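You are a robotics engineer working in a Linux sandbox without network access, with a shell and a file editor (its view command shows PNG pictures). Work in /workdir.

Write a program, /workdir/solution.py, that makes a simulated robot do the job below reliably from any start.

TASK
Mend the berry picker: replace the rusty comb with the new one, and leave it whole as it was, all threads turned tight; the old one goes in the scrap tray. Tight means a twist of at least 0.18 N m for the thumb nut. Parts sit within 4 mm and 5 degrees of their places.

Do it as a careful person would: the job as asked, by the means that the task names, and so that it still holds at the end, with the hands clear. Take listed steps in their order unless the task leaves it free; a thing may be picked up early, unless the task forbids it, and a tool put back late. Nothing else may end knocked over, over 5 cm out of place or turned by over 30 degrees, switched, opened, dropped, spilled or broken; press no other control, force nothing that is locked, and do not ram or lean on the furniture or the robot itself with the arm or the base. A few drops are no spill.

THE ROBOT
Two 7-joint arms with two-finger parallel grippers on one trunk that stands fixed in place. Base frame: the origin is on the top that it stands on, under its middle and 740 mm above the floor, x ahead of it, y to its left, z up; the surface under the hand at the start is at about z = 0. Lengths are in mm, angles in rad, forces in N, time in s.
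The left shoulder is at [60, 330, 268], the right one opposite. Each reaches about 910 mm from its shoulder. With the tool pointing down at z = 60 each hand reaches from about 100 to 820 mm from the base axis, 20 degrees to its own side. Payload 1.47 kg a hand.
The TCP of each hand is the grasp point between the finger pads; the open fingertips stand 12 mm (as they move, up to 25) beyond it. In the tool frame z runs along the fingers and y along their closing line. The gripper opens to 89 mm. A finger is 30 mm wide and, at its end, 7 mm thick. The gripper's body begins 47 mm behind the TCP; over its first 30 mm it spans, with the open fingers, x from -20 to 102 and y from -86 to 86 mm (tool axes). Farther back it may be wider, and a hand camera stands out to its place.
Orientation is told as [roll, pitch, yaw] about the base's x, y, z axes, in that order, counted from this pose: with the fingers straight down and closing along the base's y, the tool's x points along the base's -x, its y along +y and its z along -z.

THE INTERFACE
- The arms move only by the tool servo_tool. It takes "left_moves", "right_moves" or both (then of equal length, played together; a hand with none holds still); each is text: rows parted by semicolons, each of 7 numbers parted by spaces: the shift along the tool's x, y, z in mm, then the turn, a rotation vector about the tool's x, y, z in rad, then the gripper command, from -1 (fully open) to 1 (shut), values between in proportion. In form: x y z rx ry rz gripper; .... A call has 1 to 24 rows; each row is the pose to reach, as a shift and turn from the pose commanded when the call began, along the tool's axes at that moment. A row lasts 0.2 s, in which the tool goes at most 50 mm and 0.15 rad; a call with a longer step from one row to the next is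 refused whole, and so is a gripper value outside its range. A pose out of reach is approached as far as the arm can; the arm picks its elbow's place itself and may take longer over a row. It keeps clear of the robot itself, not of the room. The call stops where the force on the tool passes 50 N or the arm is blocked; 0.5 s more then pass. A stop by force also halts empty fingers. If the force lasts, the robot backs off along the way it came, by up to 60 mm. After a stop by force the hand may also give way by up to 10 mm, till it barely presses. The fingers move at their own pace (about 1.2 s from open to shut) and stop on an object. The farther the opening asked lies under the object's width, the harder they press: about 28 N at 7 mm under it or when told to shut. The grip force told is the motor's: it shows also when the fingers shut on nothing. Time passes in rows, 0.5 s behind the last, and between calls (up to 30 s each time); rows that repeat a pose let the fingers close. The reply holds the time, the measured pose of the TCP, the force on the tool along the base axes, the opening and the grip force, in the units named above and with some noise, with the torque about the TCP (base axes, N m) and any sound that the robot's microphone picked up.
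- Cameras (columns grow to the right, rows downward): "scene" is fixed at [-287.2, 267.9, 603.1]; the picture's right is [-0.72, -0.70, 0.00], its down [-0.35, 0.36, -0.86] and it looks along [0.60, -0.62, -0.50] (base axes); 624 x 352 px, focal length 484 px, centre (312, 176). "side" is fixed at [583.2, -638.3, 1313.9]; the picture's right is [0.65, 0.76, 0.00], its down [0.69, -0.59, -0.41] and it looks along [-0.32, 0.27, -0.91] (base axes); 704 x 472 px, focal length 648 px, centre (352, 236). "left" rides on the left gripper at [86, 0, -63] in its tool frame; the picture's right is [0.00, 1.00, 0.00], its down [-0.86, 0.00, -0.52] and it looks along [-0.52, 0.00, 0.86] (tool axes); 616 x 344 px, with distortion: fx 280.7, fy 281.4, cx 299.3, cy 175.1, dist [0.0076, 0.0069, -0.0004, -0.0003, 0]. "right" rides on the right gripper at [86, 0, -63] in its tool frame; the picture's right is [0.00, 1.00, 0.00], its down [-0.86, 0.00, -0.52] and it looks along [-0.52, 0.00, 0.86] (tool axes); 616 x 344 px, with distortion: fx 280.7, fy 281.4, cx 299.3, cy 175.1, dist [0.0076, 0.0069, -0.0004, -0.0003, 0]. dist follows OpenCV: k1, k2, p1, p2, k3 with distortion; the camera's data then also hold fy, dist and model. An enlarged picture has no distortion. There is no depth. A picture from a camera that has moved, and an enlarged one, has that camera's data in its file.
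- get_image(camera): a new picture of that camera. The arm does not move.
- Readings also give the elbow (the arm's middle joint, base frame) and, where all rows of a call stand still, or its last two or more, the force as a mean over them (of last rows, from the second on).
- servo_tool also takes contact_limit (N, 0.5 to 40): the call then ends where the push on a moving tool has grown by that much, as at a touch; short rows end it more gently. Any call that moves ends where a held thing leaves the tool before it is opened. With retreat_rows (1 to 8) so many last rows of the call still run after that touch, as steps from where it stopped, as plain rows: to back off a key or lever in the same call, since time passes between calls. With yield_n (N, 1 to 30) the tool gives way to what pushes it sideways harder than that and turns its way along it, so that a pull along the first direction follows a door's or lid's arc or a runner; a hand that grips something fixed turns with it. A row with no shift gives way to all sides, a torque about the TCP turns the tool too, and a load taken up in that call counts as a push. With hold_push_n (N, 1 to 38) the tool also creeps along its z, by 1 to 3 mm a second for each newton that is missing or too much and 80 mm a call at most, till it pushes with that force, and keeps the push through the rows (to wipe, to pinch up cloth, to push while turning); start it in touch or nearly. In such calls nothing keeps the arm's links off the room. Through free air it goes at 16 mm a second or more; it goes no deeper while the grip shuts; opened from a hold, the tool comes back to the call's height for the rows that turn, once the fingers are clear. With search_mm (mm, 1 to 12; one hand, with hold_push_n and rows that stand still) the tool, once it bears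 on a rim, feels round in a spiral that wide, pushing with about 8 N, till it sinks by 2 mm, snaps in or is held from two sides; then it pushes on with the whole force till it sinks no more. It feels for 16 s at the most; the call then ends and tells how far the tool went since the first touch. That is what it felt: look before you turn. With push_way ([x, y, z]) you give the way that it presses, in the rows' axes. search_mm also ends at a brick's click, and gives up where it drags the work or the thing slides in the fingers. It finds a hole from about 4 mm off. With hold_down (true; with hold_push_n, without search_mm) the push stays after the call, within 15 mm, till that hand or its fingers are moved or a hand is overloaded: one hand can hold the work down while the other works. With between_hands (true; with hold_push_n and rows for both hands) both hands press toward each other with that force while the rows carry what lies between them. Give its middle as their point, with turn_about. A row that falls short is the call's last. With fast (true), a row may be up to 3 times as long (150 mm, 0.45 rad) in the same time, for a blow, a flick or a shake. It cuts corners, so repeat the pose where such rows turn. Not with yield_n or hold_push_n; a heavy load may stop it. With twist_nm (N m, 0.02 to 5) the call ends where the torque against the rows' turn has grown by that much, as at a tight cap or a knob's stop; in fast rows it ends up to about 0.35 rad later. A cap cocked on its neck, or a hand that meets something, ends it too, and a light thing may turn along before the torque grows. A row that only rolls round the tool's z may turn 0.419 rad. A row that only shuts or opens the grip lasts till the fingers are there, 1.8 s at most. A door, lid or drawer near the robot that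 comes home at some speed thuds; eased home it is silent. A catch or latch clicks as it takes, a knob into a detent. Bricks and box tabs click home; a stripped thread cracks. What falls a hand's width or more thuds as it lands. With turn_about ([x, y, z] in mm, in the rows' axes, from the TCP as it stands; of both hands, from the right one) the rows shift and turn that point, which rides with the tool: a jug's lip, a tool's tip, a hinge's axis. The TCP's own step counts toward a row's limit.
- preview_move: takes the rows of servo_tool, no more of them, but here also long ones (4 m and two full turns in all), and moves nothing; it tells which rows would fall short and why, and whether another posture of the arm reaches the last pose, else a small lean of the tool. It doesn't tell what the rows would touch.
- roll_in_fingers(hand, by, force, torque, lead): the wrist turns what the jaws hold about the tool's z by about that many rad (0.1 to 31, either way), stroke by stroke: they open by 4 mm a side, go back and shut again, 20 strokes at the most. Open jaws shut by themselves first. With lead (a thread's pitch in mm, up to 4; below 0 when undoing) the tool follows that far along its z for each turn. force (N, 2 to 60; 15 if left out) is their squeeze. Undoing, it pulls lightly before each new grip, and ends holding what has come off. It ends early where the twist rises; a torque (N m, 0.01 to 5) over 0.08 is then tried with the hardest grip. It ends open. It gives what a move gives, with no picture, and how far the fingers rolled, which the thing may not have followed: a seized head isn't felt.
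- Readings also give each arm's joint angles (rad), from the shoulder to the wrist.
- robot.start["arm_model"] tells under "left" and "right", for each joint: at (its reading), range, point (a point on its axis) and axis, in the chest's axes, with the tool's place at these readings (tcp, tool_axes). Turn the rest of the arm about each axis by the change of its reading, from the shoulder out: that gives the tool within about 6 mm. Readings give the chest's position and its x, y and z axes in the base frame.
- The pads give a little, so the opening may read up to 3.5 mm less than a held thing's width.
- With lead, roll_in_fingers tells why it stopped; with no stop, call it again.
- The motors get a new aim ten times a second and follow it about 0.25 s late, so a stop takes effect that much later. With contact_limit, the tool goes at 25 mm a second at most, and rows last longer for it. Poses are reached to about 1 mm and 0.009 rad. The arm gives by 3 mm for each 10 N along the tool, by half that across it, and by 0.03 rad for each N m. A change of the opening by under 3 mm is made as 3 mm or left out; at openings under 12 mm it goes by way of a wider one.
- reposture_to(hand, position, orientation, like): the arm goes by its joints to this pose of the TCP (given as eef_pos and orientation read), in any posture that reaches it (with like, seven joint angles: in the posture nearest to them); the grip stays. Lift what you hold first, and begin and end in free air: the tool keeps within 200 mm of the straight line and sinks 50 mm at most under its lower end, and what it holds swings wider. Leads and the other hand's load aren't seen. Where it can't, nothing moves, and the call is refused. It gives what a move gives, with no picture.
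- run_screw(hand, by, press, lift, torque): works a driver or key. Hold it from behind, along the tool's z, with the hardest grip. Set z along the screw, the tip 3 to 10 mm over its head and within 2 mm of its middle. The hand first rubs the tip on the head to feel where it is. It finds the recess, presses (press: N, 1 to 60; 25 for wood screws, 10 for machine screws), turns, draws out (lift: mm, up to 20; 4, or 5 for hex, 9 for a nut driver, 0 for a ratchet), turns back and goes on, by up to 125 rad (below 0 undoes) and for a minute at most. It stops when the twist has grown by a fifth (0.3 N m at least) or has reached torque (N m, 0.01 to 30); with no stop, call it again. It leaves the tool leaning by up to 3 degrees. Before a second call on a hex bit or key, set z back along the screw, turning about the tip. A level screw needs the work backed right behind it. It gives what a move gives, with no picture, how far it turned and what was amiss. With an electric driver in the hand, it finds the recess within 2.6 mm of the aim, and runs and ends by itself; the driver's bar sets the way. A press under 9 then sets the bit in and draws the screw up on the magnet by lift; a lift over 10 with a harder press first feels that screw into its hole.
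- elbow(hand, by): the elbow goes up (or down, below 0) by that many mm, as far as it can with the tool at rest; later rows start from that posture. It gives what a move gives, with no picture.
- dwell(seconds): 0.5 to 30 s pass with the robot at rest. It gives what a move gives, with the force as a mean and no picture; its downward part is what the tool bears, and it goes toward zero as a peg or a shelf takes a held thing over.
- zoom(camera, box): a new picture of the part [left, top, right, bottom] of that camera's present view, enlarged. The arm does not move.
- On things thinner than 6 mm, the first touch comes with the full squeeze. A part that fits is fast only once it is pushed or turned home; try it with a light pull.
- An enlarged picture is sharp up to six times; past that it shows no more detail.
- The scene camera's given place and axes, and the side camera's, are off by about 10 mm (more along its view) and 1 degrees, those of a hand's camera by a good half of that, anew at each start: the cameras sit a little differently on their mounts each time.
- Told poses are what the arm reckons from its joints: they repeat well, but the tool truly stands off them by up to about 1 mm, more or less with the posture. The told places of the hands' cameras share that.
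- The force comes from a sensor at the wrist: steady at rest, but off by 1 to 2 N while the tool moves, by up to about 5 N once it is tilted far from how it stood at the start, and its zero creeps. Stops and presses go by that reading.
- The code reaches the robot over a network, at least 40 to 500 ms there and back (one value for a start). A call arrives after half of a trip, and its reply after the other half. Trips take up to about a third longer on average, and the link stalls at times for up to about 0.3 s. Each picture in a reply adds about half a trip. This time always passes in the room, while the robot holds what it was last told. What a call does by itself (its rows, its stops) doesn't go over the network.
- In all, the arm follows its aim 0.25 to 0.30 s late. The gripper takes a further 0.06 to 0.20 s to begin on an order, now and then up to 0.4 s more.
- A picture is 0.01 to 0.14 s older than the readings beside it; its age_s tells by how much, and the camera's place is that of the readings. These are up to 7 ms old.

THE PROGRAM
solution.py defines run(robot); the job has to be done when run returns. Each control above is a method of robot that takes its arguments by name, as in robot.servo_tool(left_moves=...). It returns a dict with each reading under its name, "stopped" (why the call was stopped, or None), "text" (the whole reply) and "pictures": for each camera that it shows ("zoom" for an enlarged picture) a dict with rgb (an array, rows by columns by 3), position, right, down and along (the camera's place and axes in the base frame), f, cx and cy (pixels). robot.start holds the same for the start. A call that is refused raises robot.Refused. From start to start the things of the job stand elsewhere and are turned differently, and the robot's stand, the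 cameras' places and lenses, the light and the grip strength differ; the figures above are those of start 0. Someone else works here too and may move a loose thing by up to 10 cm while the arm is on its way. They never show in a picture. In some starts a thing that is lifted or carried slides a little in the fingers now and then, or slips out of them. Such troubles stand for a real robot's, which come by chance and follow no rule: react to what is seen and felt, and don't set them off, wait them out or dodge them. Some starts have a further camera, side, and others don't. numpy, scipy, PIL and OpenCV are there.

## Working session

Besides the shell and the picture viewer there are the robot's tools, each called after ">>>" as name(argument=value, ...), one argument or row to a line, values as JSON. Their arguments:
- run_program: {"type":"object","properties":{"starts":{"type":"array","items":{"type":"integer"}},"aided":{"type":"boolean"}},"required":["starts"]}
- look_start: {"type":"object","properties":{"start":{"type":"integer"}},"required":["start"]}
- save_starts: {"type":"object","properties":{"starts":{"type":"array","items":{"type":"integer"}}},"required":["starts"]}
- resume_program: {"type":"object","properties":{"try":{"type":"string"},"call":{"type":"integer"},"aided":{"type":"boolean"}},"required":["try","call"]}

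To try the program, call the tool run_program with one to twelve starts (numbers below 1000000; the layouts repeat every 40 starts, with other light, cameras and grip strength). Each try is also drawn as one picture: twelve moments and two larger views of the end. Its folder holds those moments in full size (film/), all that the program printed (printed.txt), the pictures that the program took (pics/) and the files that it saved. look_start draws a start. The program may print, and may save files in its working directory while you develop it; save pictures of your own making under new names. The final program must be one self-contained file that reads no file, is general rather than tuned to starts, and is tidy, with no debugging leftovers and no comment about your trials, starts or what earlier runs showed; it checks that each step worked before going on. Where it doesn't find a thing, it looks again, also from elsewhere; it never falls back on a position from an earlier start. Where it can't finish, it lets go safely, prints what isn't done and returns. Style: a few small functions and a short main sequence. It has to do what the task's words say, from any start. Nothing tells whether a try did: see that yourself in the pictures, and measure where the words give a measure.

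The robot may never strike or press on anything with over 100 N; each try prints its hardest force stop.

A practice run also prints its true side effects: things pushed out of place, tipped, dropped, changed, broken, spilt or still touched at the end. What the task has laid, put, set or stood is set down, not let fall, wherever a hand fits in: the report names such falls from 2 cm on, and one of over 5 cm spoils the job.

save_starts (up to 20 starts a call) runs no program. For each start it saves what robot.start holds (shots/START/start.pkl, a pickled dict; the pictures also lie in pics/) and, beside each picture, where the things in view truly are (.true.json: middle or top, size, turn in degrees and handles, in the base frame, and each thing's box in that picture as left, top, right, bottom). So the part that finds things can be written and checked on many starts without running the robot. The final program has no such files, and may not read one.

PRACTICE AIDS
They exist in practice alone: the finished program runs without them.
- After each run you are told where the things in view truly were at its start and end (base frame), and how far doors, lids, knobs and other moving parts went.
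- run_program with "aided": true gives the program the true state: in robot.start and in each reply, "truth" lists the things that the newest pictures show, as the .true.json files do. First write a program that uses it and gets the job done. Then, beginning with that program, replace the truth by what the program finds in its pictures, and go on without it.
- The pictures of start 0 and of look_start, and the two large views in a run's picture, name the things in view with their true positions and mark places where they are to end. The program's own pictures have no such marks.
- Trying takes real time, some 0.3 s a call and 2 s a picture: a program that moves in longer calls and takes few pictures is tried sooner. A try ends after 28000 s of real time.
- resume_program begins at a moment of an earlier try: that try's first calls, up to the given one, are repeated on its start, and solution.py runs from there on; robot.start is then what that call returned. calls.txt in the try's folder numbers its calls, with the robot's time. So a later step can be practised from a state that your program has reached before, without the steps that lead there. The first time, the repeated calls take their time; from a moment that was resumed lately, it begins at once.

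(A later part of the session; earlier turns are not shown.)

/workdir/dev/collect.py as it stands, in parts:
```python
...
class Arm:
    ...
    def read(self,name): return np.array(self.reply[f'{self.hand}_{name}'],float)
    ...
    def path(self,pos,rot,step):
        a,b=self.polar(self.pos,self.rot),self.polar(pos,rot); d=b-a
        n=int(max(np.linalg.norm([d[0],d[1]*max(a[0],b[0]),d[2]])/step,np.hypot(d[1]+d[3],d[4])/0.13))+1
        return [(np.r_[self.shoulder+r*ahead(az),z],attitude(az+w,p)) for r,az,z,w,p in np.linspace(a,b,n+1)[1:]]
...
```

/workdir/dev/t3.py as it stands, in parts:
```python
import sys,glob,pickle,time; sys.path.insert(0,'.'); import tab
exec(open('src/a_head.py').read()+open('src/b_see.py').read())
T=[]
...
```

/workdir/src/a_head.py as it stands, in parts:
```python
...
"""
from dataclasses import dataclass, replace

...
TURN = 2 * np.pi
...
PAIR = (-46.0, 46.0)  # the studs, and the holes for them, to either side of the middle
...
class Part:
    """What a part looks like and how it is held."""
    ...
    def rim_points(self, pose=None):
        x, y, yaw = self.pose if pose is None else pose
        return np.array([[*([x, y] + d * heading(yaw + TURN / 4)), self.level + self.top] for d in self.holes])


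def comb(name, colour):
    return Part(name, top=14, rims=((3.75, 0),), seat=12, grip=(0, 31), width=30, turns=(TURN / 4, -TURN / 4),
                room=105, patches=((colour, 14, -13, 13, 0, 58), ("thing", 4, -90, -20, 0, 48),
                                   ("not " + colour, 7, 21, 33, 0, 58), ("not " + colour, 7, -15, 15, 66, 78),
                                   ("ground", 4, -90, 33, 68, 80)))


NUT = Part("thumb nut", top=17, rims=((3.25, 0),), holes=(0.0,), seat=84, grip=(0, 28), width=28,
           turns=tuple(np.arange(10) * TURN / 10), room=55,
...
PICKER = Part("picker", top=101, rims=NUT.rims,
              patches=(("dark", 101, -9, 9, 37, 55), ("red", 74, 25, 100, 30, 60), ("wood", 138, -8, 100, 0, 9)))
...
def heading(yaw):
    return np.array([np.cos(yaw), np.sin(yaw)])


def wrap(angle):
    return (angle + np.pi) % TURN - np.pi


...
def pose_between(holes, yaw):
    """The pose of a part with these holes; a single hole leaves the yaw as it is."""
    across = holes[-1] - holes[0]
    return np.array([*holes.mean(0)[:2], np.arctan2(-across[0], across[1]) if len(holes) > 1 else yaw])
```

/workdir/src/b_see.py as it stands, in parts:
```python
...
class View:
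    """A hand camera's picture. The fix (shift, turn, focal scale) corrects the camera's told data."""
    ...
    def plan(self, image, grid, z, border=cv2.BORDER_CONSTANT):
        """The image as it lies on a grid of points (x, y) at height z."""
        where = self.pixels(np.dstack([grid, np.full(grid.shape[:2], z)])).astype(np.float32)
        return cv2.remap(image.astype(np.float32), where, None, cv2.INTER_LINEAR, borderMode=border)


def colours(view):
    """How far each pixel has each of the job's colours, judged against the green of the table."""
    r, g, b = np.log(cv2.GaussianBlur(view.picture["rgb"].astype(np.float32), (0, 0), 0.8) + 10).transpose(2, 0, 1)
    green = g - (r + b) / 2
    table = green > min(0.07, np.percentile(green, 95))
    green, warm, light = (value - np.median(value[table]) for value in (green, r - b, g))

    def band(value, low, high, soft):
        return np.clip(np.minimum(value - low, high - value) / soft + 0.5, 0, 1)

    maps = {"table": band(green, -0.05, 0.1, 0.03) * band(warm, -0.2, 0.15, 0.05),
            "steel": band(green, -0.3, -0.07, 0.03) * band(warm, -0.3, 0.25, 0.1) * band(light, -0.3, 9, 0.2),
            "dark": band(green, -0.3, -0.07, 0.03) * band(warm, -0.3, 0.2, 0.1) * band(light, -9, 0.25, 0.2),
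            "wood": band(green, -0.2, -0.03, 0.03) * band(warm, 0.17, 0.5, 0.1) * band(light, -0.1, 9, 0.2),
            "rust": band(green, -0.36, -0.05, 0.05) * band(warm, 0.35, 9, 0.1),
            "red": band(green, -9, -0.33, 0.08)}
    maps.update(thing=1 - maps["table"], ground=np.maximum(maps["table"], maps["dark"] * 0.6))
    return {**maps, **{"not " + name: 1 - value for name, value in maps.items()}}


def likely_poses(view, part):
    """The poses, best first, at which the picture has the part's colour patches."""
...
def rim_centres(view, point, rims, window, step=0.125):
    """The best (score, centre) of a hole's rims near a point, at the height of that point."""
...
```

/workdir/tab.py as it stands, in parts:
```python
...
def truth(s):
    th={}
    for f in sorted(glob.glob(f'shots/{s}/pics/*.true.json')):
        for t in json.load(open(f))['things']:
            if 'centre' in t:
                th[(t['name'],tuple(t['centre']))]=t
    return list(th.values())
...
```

View /tmp/m.png

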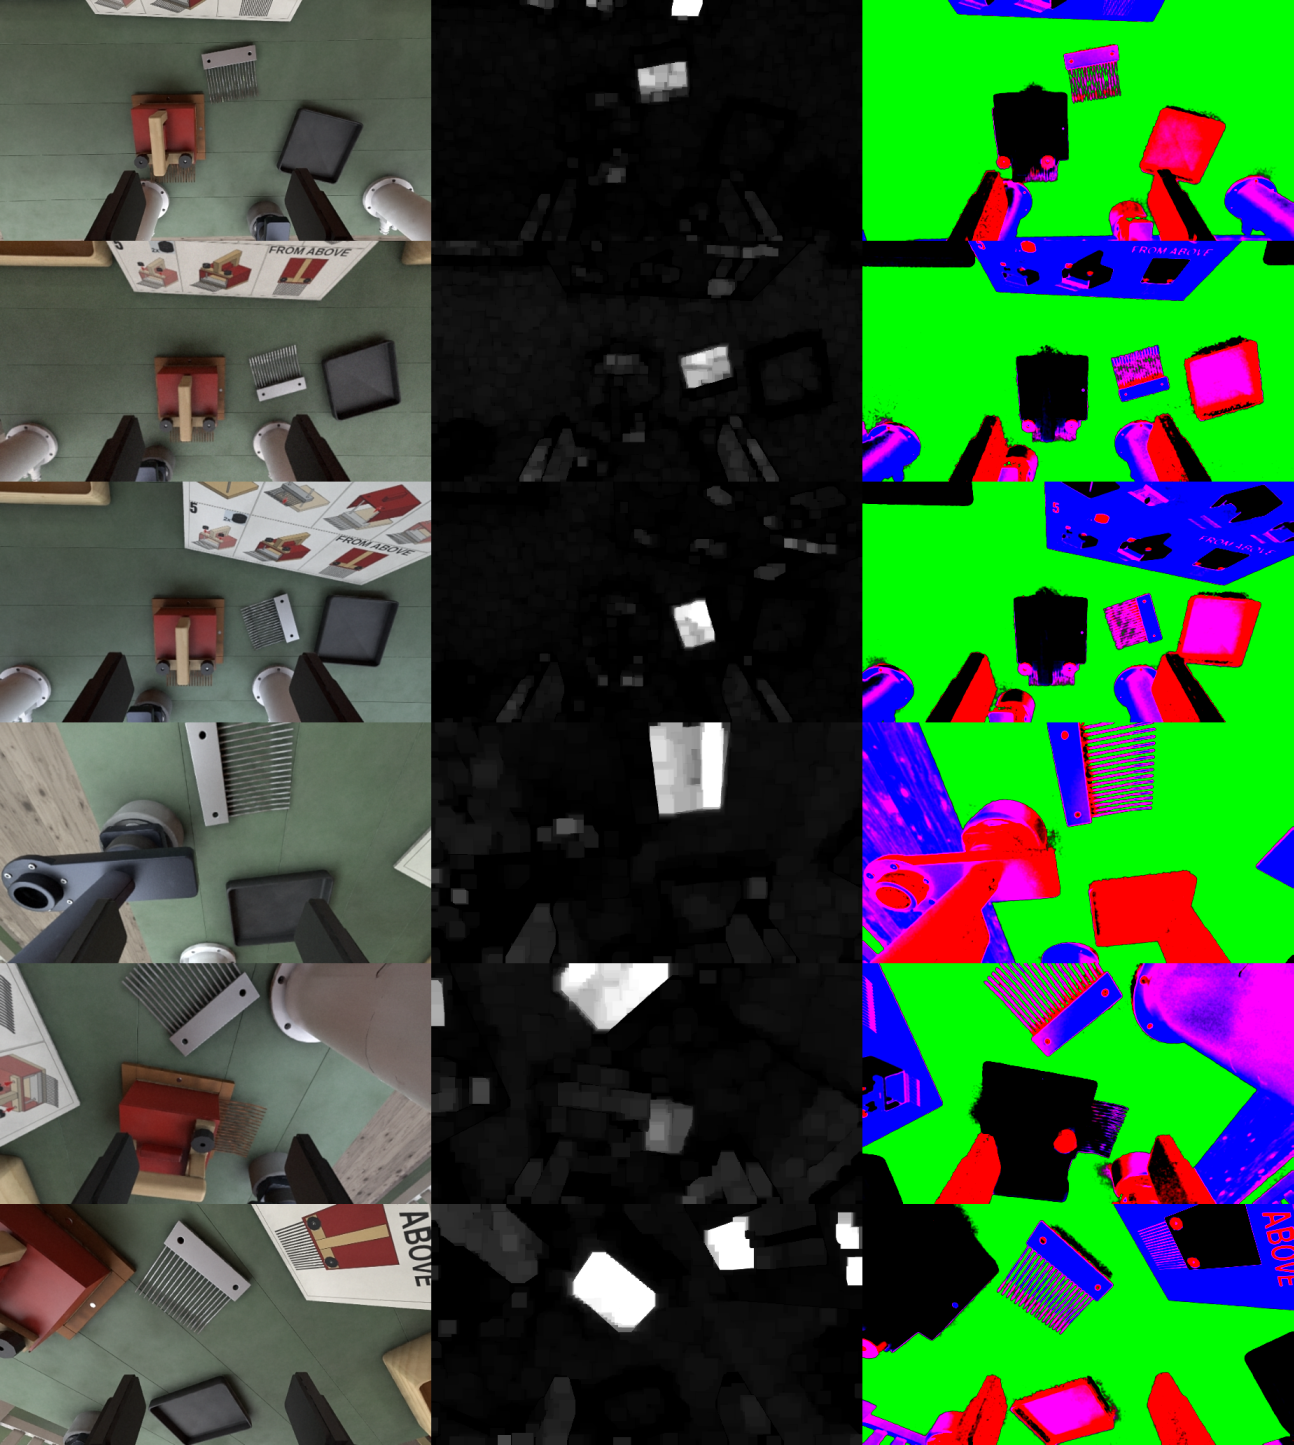

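```bash
cd /workdir && python3 - <<'E'
s=open('src/a_head.py').read()
a=s.index('def comb('); b=s.index('NUT = Part')
s=s[:a]+'''NEW_COMB = Part("new comb", top=14, rims=((3.75, 0),), seat=12, grip=(0, 31), width=30, room=105,
                turns=(TURN / 4, -TURN / 4),
                patches=(("steel", 14, -13, 13, 0, 58), ("not wires", 14, -13, 13, 0, 58), ("wires", 4, -90, -20, 0, 48),
                         ("not steel", 7, 21, 33, 0, 58), ("not steel", 7, -15, 15, 66, 78)))
OLD_COMB = replace(NEW_COMB, name="rusty comb",
                   patches=(("rust", 14, -13, 13, 0, 58), ("not table", 4, -90, -20, 0, 48),
                            ("not rust", 7, 21, 45, 0, 58), ("not rust", 7, -15, 15, 66, 78)))
'''+s[b:]
open('src/a_head.py','w').write(s)
s=open('src/b_see.py').read()
s=s.replace('''    maps.update(thing=1 - maps["table"], ground=np.maximum(maps["table"], maps["dark"] * 0.6))
''','''    size = 2 * round(4 * view.focal / view.eye[2]) + 1  # a little more than from tine to tine
    grey, small = np.log(view.picture["rgb"].mean(2, dtype=np.float32) + 10), (size, size)
    ripple = ndimage.grey_closing(grey, small) - ndimage.grey_opening(grey, small)
    maps["wires"] = band(ndimage.grey_opening(ripple, (2 * size + 1,) * 2), 0.2, 9, 0.15)
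''')
s+='''

def holes_in(view, part, expected, window):
    """The part's holes near where they are expected, or None. A pair also shows its height."""
    found = [rim_centres(view, point, part.rims, window) for point in expected]
    if len(found) == 1:
        score, centre = found[0][0]
        return centre[None] if score > 0.4 else None
    best, holes = 0.3, None
    for (score_a, a), (score_b, b) in itertools.product(*found):
        scale = (PAIR[1] - PAIR[0]) / np.linalg.norm(a - b)
        score = np.sqrt(max(score_a, 0) * max(score_b, 0)) - 2 * abs(scale - 1)
        if score > best:
            best, holes = score, np.array([a, b])
    if DEBUG: print('      score %.2f'%best, [['%.2f'%s for s,_ in f[:3]] for f in found])
    return holes


def calibration(sightings, guess):
    """The camera fix that makes all sightings (picture, pixels) of the two nuts agree, and the nuts."""
    def errors(x):
        fix, nuts = x[:7], x[7:].reshape(2, 3)
        views = [(View(picture, fix), pixels) for picture, pixels in sightings]
        misses = [(view.pixels(nuts) - pixels) * np.linalg.norm(nuts - view.eye, axis=1)[:, None] / view.focal
                  for view, pixels in views]
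        span = np.linalg.norm(nuts[1] - nuts[0]) - (PAIR[1] - PAIR[0])
        return np.r_[np.ravel(misses) / 0.15, span / 0.2, (nuts[:, 2] - PICKER.top) / 0.5,
                     fix / [6, 6, 6, 0.012, 0.012, 0.012, 0.003]]

    fit = least_squares(errors, np.r_[np.zeros(7), guess.ravel()], x_scale="jac")
    fit = least_squares(errors, fit.x, x_scale="jac", loss="soft_l1", f_scale=2)
    if DEBUG: print('   res',(fit.fun[:4*len(sightings)]*.15).round(2), fit.fun[-10:-7])
    return fit.x[:7], fit.x[7:].reshape(2, 3)
'''
open('src/b_see.py','w').write(s)
s=open('src/a_head.py').read().replace('from dataclasses','import itertools\nfrom dataclasses'); open('src/a_head.py','w').write(s)
E
cat > dev/t4.py <<'E'
import sys,glob,pickle,time; sys.path.insert(0,'.'); import tab
exec(open('src/a_head.py').read()+open('src/b_see.py').read()); DEBUG=len(sys.argv)>1
np.set_printoptions(precision=2,suppress=True,linewidth=200)
for d in sorted(glob.glob('runs/017_*'))[:4 if DEBUG else 99]:
    T={t['name']:t for t in tab.truth(int(d[14:]))}
    def tp(n,off):
        c=T[n]; y=np.radians(c['yaw'])+np.pi/2; return np.array([*(np.array(c['centre'][:2])+off*heading(y)),y])
    L=lambda f: pickle.load(open(f'{d}/{f}.pkl','rb'))['pic']
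    g=PICKER.rim_points(tp('picker sole',-45)); S=[]
    for k in range(6):
        V=View(L(f'cal{k}'),np.zeros(7)); h=holes_in(V,PICKER,g,18)
        if h is not None: S.append((V.picture,V.pixels(h)))
    fix,nuts=calibration(S,g)
    print(d[14:],len(S),fix[:3],fix[3:]*1000,(nuts-g).ravel())
    true=tp('new comb',42.5); P=likely_poses(View(L('survey2'),fix),NEW_COMB)
    h=holes_in(View(L('comb_zoom'),fix),NEW_COMB,NEW_COMB.rim_points(true),14)
    print('    ',len(P),' | '.join('%.2f %d %d %d'%(s,*(p-true)[:2],np.degrees(wrap(p[2]-true[2]))) for s,p in P[:4]), None if h is None else (pose_between(h,0)[:2]-true[:2],'%.2f'%np.linalg.norm(h[0]-h[1])))
E
python3 dev/t4.py d; python3 dev/t4.py
```

```text
      score 0.63 [['0.68', '0.29', '0.24'], ['0.63', '0.27', '0.27']]
      score 0.61 [['0.68', '0.24', '0.23'], ['0.61', '0.31', '0.26']]
      score 0.55 [['0.60', '0.37', '0.34'], ['0.55', '0.31', '0.26']]
      score 0.57 [['0.62', '0.34', '0.31'], ['0.56', '0.38', '0.34']]
      score 0.52 [['0.51', '0.28', '0.27'], ['0.58', '0.26', '0.24']]
      score 0.50 [['0.50', '0.34', '0.30'], ['0.58', '0.33', '0.30']]
   res [ 0.05 -0.01  0.04  0.03 -0.21 -0.01 -0.26  0.03  0.31  0.15  0.22  0.07 -0.05  0.08 -0.03  0.02  0.1  -0.14 -0.01 -0.07  0.04 -0.04 -0.2  -0.08] [ 1.17 -0.16  0.17]
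13 6 [ 0.77 -4.91 -0.74] [ 4.27 15.19 10.36 -1.73] [ 0.25  0.36 -0.08  0.24  0.59  0.08]
      score 0.56 [['0.59', '0.26', '0.25'], ['0.53', '0.24', '0.24']]
     3 0.98 0 0 2 | 0.60 110 -161 138 | 0.60 122 -74 78 (array([-0.12, -0.38]), '92.00')
      score 0.59 [['0.65', '0.33', '0.29'], ['0.66', '0.27', '0.26']]
      score 0.54 [['0.62', '0.25', '0.25'], ['0.65', '0.25', '0.25']]
      score 0.36 [['0.41', '0.28', '0.25'], ['0.51', '0.31', '0.24']]
      score 0.44 [['0.47', '0.31', '0.29'], ['0.55', '0.28', '0.25']]
      score 0.34 [['0.37', '0.26', '0.24'], ['0.42', '0.25', '0.25']]
      score 0.30 [['0.34', '0.25', '0.23'], ['0.43', '0.26', '0.24']]
   res [ 0.02 -0.01  0.03 -0.02 -0.04  0.04 -0.12  0.02  0.01 -0.07  0.13 -0.02 -0.03  0.   -0.04 -0.03 -0.    0.02  0.02  0.07] [-0.59  0.12 -0.18]
14 5 [ -3.42  -6.17 -11.24] [-2.12  3.36  3.28  0.55] [-0.84 -0.37  0.06 -0.86 -0.49 -0.09]
      score 0.30 [['0.60', '0.32', '0.30'], ['0.10', '0.08', '0.08']]
     3 0.97 -3 -2 -2 | 0.79 50 -38 80 | 0.71 98 12 155 None
      score 0.65 [['0.68', '0.31', '0.26'], ['0.69', '0.26', '0.25']]
      score 0.64 [['0.68', '0.26', '0.25'], ['0.69', '0.25', '0.24']]
      score 0.57 [['0.61', '0.23', '0.23'], ['0.64', '0.26', '0.26']]
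      score 0.61 [['0.66', '0.35', '0.32'], ['0.64', '0.36', '0.30']]
      score 0.57 [['0.63', '0.29', '0.22'], ['0.56', '0.24', '0.22']]
      score 0.56 [['0.62', '0.26', '0.24'], ['0.60', '0.28', '0.24']]
   res [ 0.17  0.07  0.13  0.02 -0.01  0.03 -0.02  0.01 -0.1   0.07 -0.03  0.1  -0.09 -0.04 -0.16  0.01  0.05 -0.07 -0.1  -0.04  0.11 -0.04  0.06 -0.11] [ 0.59  0.02 -0.07]
17 6 [-3.15  3.79 -1.48] [-3.8  -5.25 -9.99 -0.96] [-0.84  0.41  0.01 -0.8   0.53 -0.03]
      score 0.44 [['0.45', '0.44', '0.36'], ['0.45', '0.43', '0.24']]
     11 0.98 -2 0 -2 | 0.65 -80 -116 -175 | 0.65 204 -95 72 | 0.65 -104 -62 95 (array([-1.  , -1.06]), '92.30')
      score 0.57 [['0.65', '0.31', '0.27'], ['0.64', '0.27', '0.23']]
      score 0.48 [['0.59', '0.29', '0.26'], ['0.62', '0.25', '0.25']]
      score 0.38 [['0.52', '0.28', '0.26'], ['0.49', '0.32', '0.24']]
      score 0.49 [['0.57', '0.28', '0.27'], ['0.56', '0.28', '0.28']]
      score 0.46 [['0.52', '0.26', '0.24'], ['0.56', '0.26', '0.25']]
      score 0.35 [['0.44', '0.27', '0.24'], ['0.50', '0.25', '0.23']]
   res [-0.04  0.02 -0.08  0.05  0.05 -0.07  0.02 -0.06 -0.07  0.23 -0.09  0.15  0.06 -0.12  0.08 -0.08 -0.04  0.02  0.03  0.07  0.04 -0.08  0.04 -0.09] [-0.58 -0.13  0.05]
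21 6 [-5.21  2.56 -8.49] [ 5.96 13.13 -1.83 -0.85] [-0.38 -0.06 -0.06 -0.62 -0.18  0.03]
      score 0.78 [['0.76', '0.37', '0.36'], ['0.82', '0.36', '0.30']]
     6 0.96 -5 -1 2 | 0.80 21 -61 84 | 0.80 42 43 -65 | 0.74 96 -28 -178 (array([ 0.56, -0.56]), '91.83')
13 6 [ 0.77 -4.91 -0.74] [ 4.27 15.19 10.36 -1.73] [ 0.25  0.36 -0.08  0.24  0.59  0.08]
     3 0.98 0 0 2 | 0.60 110 -161 138 | 0.60 122 -74 78 (array([-0.12, -0.38]), '92.00')
14 5 [ -3.42  -6.17 -11.24] [-2.12  3.36  3.28  0.55] [-0.84 -0.37  0.06 -0.86 -0.49 -0.09]
     3 0.97 -3 -2 -2 | 0.79 50 -38 80 | 0.71 98 12 155 None
17 6 [-3.15  3.79 -1.48] [-3.8  -5.25 -9.99 -0.96] [-0.84  0.41  0.01 -0.8   0.53 -0.03]
     11 0.98 -2 0 -2 | 0.65 -80 -116 -175 | 0.65 204 -95 72 | 0.65 -104 -62 95 (array([-1.  , -1.06]), '92.30')
21 6 [-5.21  2.56 -8.49] [ 5.96 13.13 -1.83 -0.85] [-0.38 -0.06 -0.06 -0.62 -0.18  0.03]
     6 0.96 -5 -1 2 | 0.80 21 -61 84 | 0.80 42 43 -65 | 0.74 96 -28 -178 (array([ 0.56, -0.56]), '91.83')
22 5 [-1.34 -1.03  9.05] [ 7.7   6.22 -5.12 -1.52] [ 0.63 -1.03  0.16  0.35 -0.81 -0.11]
     6 0.97 -5 -3 2 | 0.79 39 -51 77 | 0.72 93 29 -147 | 0.72 90 -33 122 (array([ 0.88, -0.81]), '91.94')
27 6 [-2.01  0.27  0.09] [13.12  3.98  0.41 -0.02] [-0.64  0.32  0.06 -0.19  0.33 -0.06]
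     2 0.98 -3 -1 2 | 0.69 -36 91 -177 (array([-0.44,  1.44]), '91.84')
33 4 [-2.12 -7.98  9.83] [-4.48 -1.16 -5.44  2.37] [ 1.26  0.08  0.66  1.4   0.28 -0.55]
     4 0.97 0 -4 0 | 0.71 56 82 -165 | 0.71 74 61 149 | 0.56 227 -112 -23 (array([2.56, 0.56]), '92.08')
34 6 [-0.96 -2.45 -7.61] [ 2.2  -5.71 -6.61 -1.35] [-0.39 -1.16  0.01 -0.35 -1.03 -0.05]
     5 0.97 -3 -2 1 | 0.78 0 -68 83 | 0.72 74 -65 173 | 0.58 -3 -128 83 (array([ 0.12, -1.19]), '91.99')
35 6 [ 5.13 -1.61 -9.33] [ 0.04  3.76  4.   -0.7 ] [ 0.87 -0.64  0.04  0.85 -0.69 -0.08]
     3 0.97 -4 -1 -1 | 0.79 28 58 -76 | 0.71 91 34 -151 (array([ 1.81, -0.75]), '92.06')
6 6 [ -3.1   -5.32 -11.38] [-11.75  -1.1   17.31  -0.68] [-0.68  0.04 -0.07 -0.81  0.09  0.05]
     4 0.95 1 -1 -1 | 0.65 76 -91 -166 | 0.62 -82 -10 178 | 0.57 79 -4 140 (array([-0.88, -0.38]), '92.00')
8 6 [-1.01  3.64 -1.56] [-1.61  6.92 10.82 -0.15] [-0.38 -1.79  0.09  0.02 -1.7  -0.12]
     4 0.98 -3 -3 0 | 0.71 35 92 156 | 0.70 11 95 -158 | 0.70 -18 89 -121 (array([-0.06, -1.  ]), '92.12')
9 6 [ 4.38 -5.03 -0.65] [-0.47  0.95 -2.2   0.93] [-0.36  0.17  0.08 -0.38  0.02 -0.04]
     8 0.92 -4 0 0 | 0.80 49 -39 -74 | 0.77 -52 -42 83 | 0.75 37 -81 -119 (array([-0.69, -0.88]), '91.87')
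```

```bash
cd /workdir && cat > dev/t5.py <<'E'
import sys,glob,pickle,time; sys.path.insert(0,'.'); import tab
exec(open('src/a_head.py').read()+open('src/b_see.py').read()); DEBUG=False
np.set_printoptions(precision=2,suppress=True,linewidth=200); tiles=[]
for d in sorted(glob.glob('runs/017_*'))[2:8]:
    T={t['name']:t for t in tab.truth(int(d[14:]))}
    def tp(n,off):
        c=T[n]; y=np.radians(c['yaw'])+np.pi/2; return np.array([*(np.array(c['centre'][:2])+off*heading(y)),y])
    L=lambda f: pickle.load(open(f'{d}/{f}.pkl','rb'))['pic']
    g=PICKER.rim_points(tp('picker sole',-45)); fix=np.zeros(7)
    for it in range(2):
        S=[]
        for k in range(6):
            V=View(L(f'cal{k}'),fix); h=holes_in(V,PICKER,g,18)
            if h is not None: S.append((V.picture,V.pixels(h)))
        fix,nuts=calibration(S,g)
    true=tp('new comb',42.5)
    for V,pts,rs in [(View(L('comb_zoom'),fix),NEW_COMB.rim_points(true),np.arange(3.4,4.5,.1)),(View(L('cal5'),fix),nuts,np.arange(2.9,3.6,.1)),(View(L('cal1'),fix),nuts,np.arange(2.9,3.6,.1))]:
      for p in pts:
        R=[rim_centres(V,p,((r,0),),4)[0] for r in rs]; print(d[14:],np.array([s for s,_ in R]),rs[np.argmax([s for s,_ in R])].round(2))
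        c=max(R,key=lambda a:a[0])[1]; span=np.arange(-7,7,.07); grid=np.stack(np.meshgrid(span,span,indexing='ij'),-1)+c[:2]
        im=V.plan(V.picture['rgb'],grid,c[2]); tiles.append((im*200/im.max()).astype(np.uint8))
cv2.imwrite('/tmp/m.png',np.vstack([np.hstack(tiles[i:i+6]) for i in range(0,len(tiles),6)])[...,::-1])
E
python3 dev/t5.py
```

```text
17 [0.51 0.53 0.53 0.48 0.52 0.68 0.79 0.79 0.7  0.6  0.57] 4.1
17 [0.41 0.41 0.41 0.42 0.5  0.62 0.74 0.82 0.84 0.78 0.65] 4.2
17 [0.42 0.42 0.48 0.58 0.64 0.62 0.51 0.39] 3.3
17 [0.34 0.39 0.46 0.55 0.62 0.6  0.5  0.37] 3.3
17 [0.36 0.4  0.48 0.62 0.69 0.67 0.55 0.4 ] 3.3
17 [0.36 0.4  0.49 0.63 0.71 0.68 0.55 0.4 ] 3.3
21 [0.73 0.7  0.65 0.71 0.8  0.86 0.86 0.82 0.74 0.63 0.62] 4.0
21 [0.54 0.62 0.72 0.8  0.85 0.87 0.85 0.81 0.73 0.64 0.61] 3.9
21 [0.37 0.39 0.45 0.5  0.51 0.47 0.4  0.32] 3.3
21 [0.37 0.4  0.48 0.55 0.57 0.54 0.47 0.37] 3.3
21 [0.42 0.46 0.58 0.67 0.7  0.66 0.57 0.44] 3.3
21 [0.42 0.47 0.58 0.66 0.69 0.64 0.54 0.42] 3.3
22 [0.48 0.56 0.62 0.66 0.72 0.8  0.85 0.85 0.8  0.7  0.57] 4.1
22 [0.47 0.5  0.58 0.7  0.79 0.85 0.86 0.82 0.73 0.63 0.64] 4.0
22 [0.38 0.41 0.48 0.57 0.61 0.59 0.5  0.38] 3.3
22 [0.45 0.43 0.42 0.45 0.46 0.45 0.4  0.34] 3.3
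22 [0.37 0.42 0.52 0.64 0.7  0.68 0.58 0.43] 3.3
22 [0.4  0.43 0.52 0.63 0.69 0.66 0.55 0.42] 3.3
27 [0.41 0.44 0.44 0.47 0.57 0.69 0.78 0.83 0.82 0.73 0.59] 4.1
27 [0.52 0.53 0.5  0.5  0.66 0.78 0.81 0.74 0.62 0.61 0.57] 4.0
27 [0.37 0.41 0.51 0.6  0.64 0.61 0.51 0.39] 3.3
27 [0.4  0.41 0.45 0.53 0.56 0.54 0.47 0.37] 3.3
27 [0.39 0.43 0.54 0.65 0.71 0.67 0.55 0.41] 3.3
27 [0.39 0.43 0.54 0.65 0.7  0.66 0.56 0.41] 3.3
33 [0.47 0.5  0.57 0.68 0.78 0.85 0.88 0.87 0.81 0.71 0.6 ] 4.0
33 [0.48 0.47 0.52 0.65 0.76 0.82 0.81 0.74 0.63 0.65 0.62] 3.9
33 [0.35 0.39 0.47 0.55 0.59 0.57 0.49 0.39] 3.3
33 [0.37 0.36 0.41 0.45 0.45 0.45 0.43 0.38] 3.3
33 [0.39 0.42 0.54 0.67 0.72 0.69 0.58 0.44] 3.3
33 [0.4  0.43 0.53 0.65 0.71 0.68 0.57 0.43] 3.3
34 [0.48 0.48 0.52 0.65 0.77 0.83 0.83 0.78 0.68 0.63 0.62] 4.0
34 [0.43 0.46 0.49 0.58 0.71 0.81 0.85 0.83 0.76 0.64 0.54] 4.0
34 [0.38 0.42 0.51 0.59 0.62 0.59 0.51 0.39] 3.3
34 [0.36 0.39 0.48 0.57 0.61 0.59 0.51 0.41] 3.3
34 [0.4  0.44 0.56 0.66 0.71 0.69 0.58 0.44] 3.3
34 [0.39 0.44 0.55 0.67 0.71 0.68 0.57 0.43] 3.3
```

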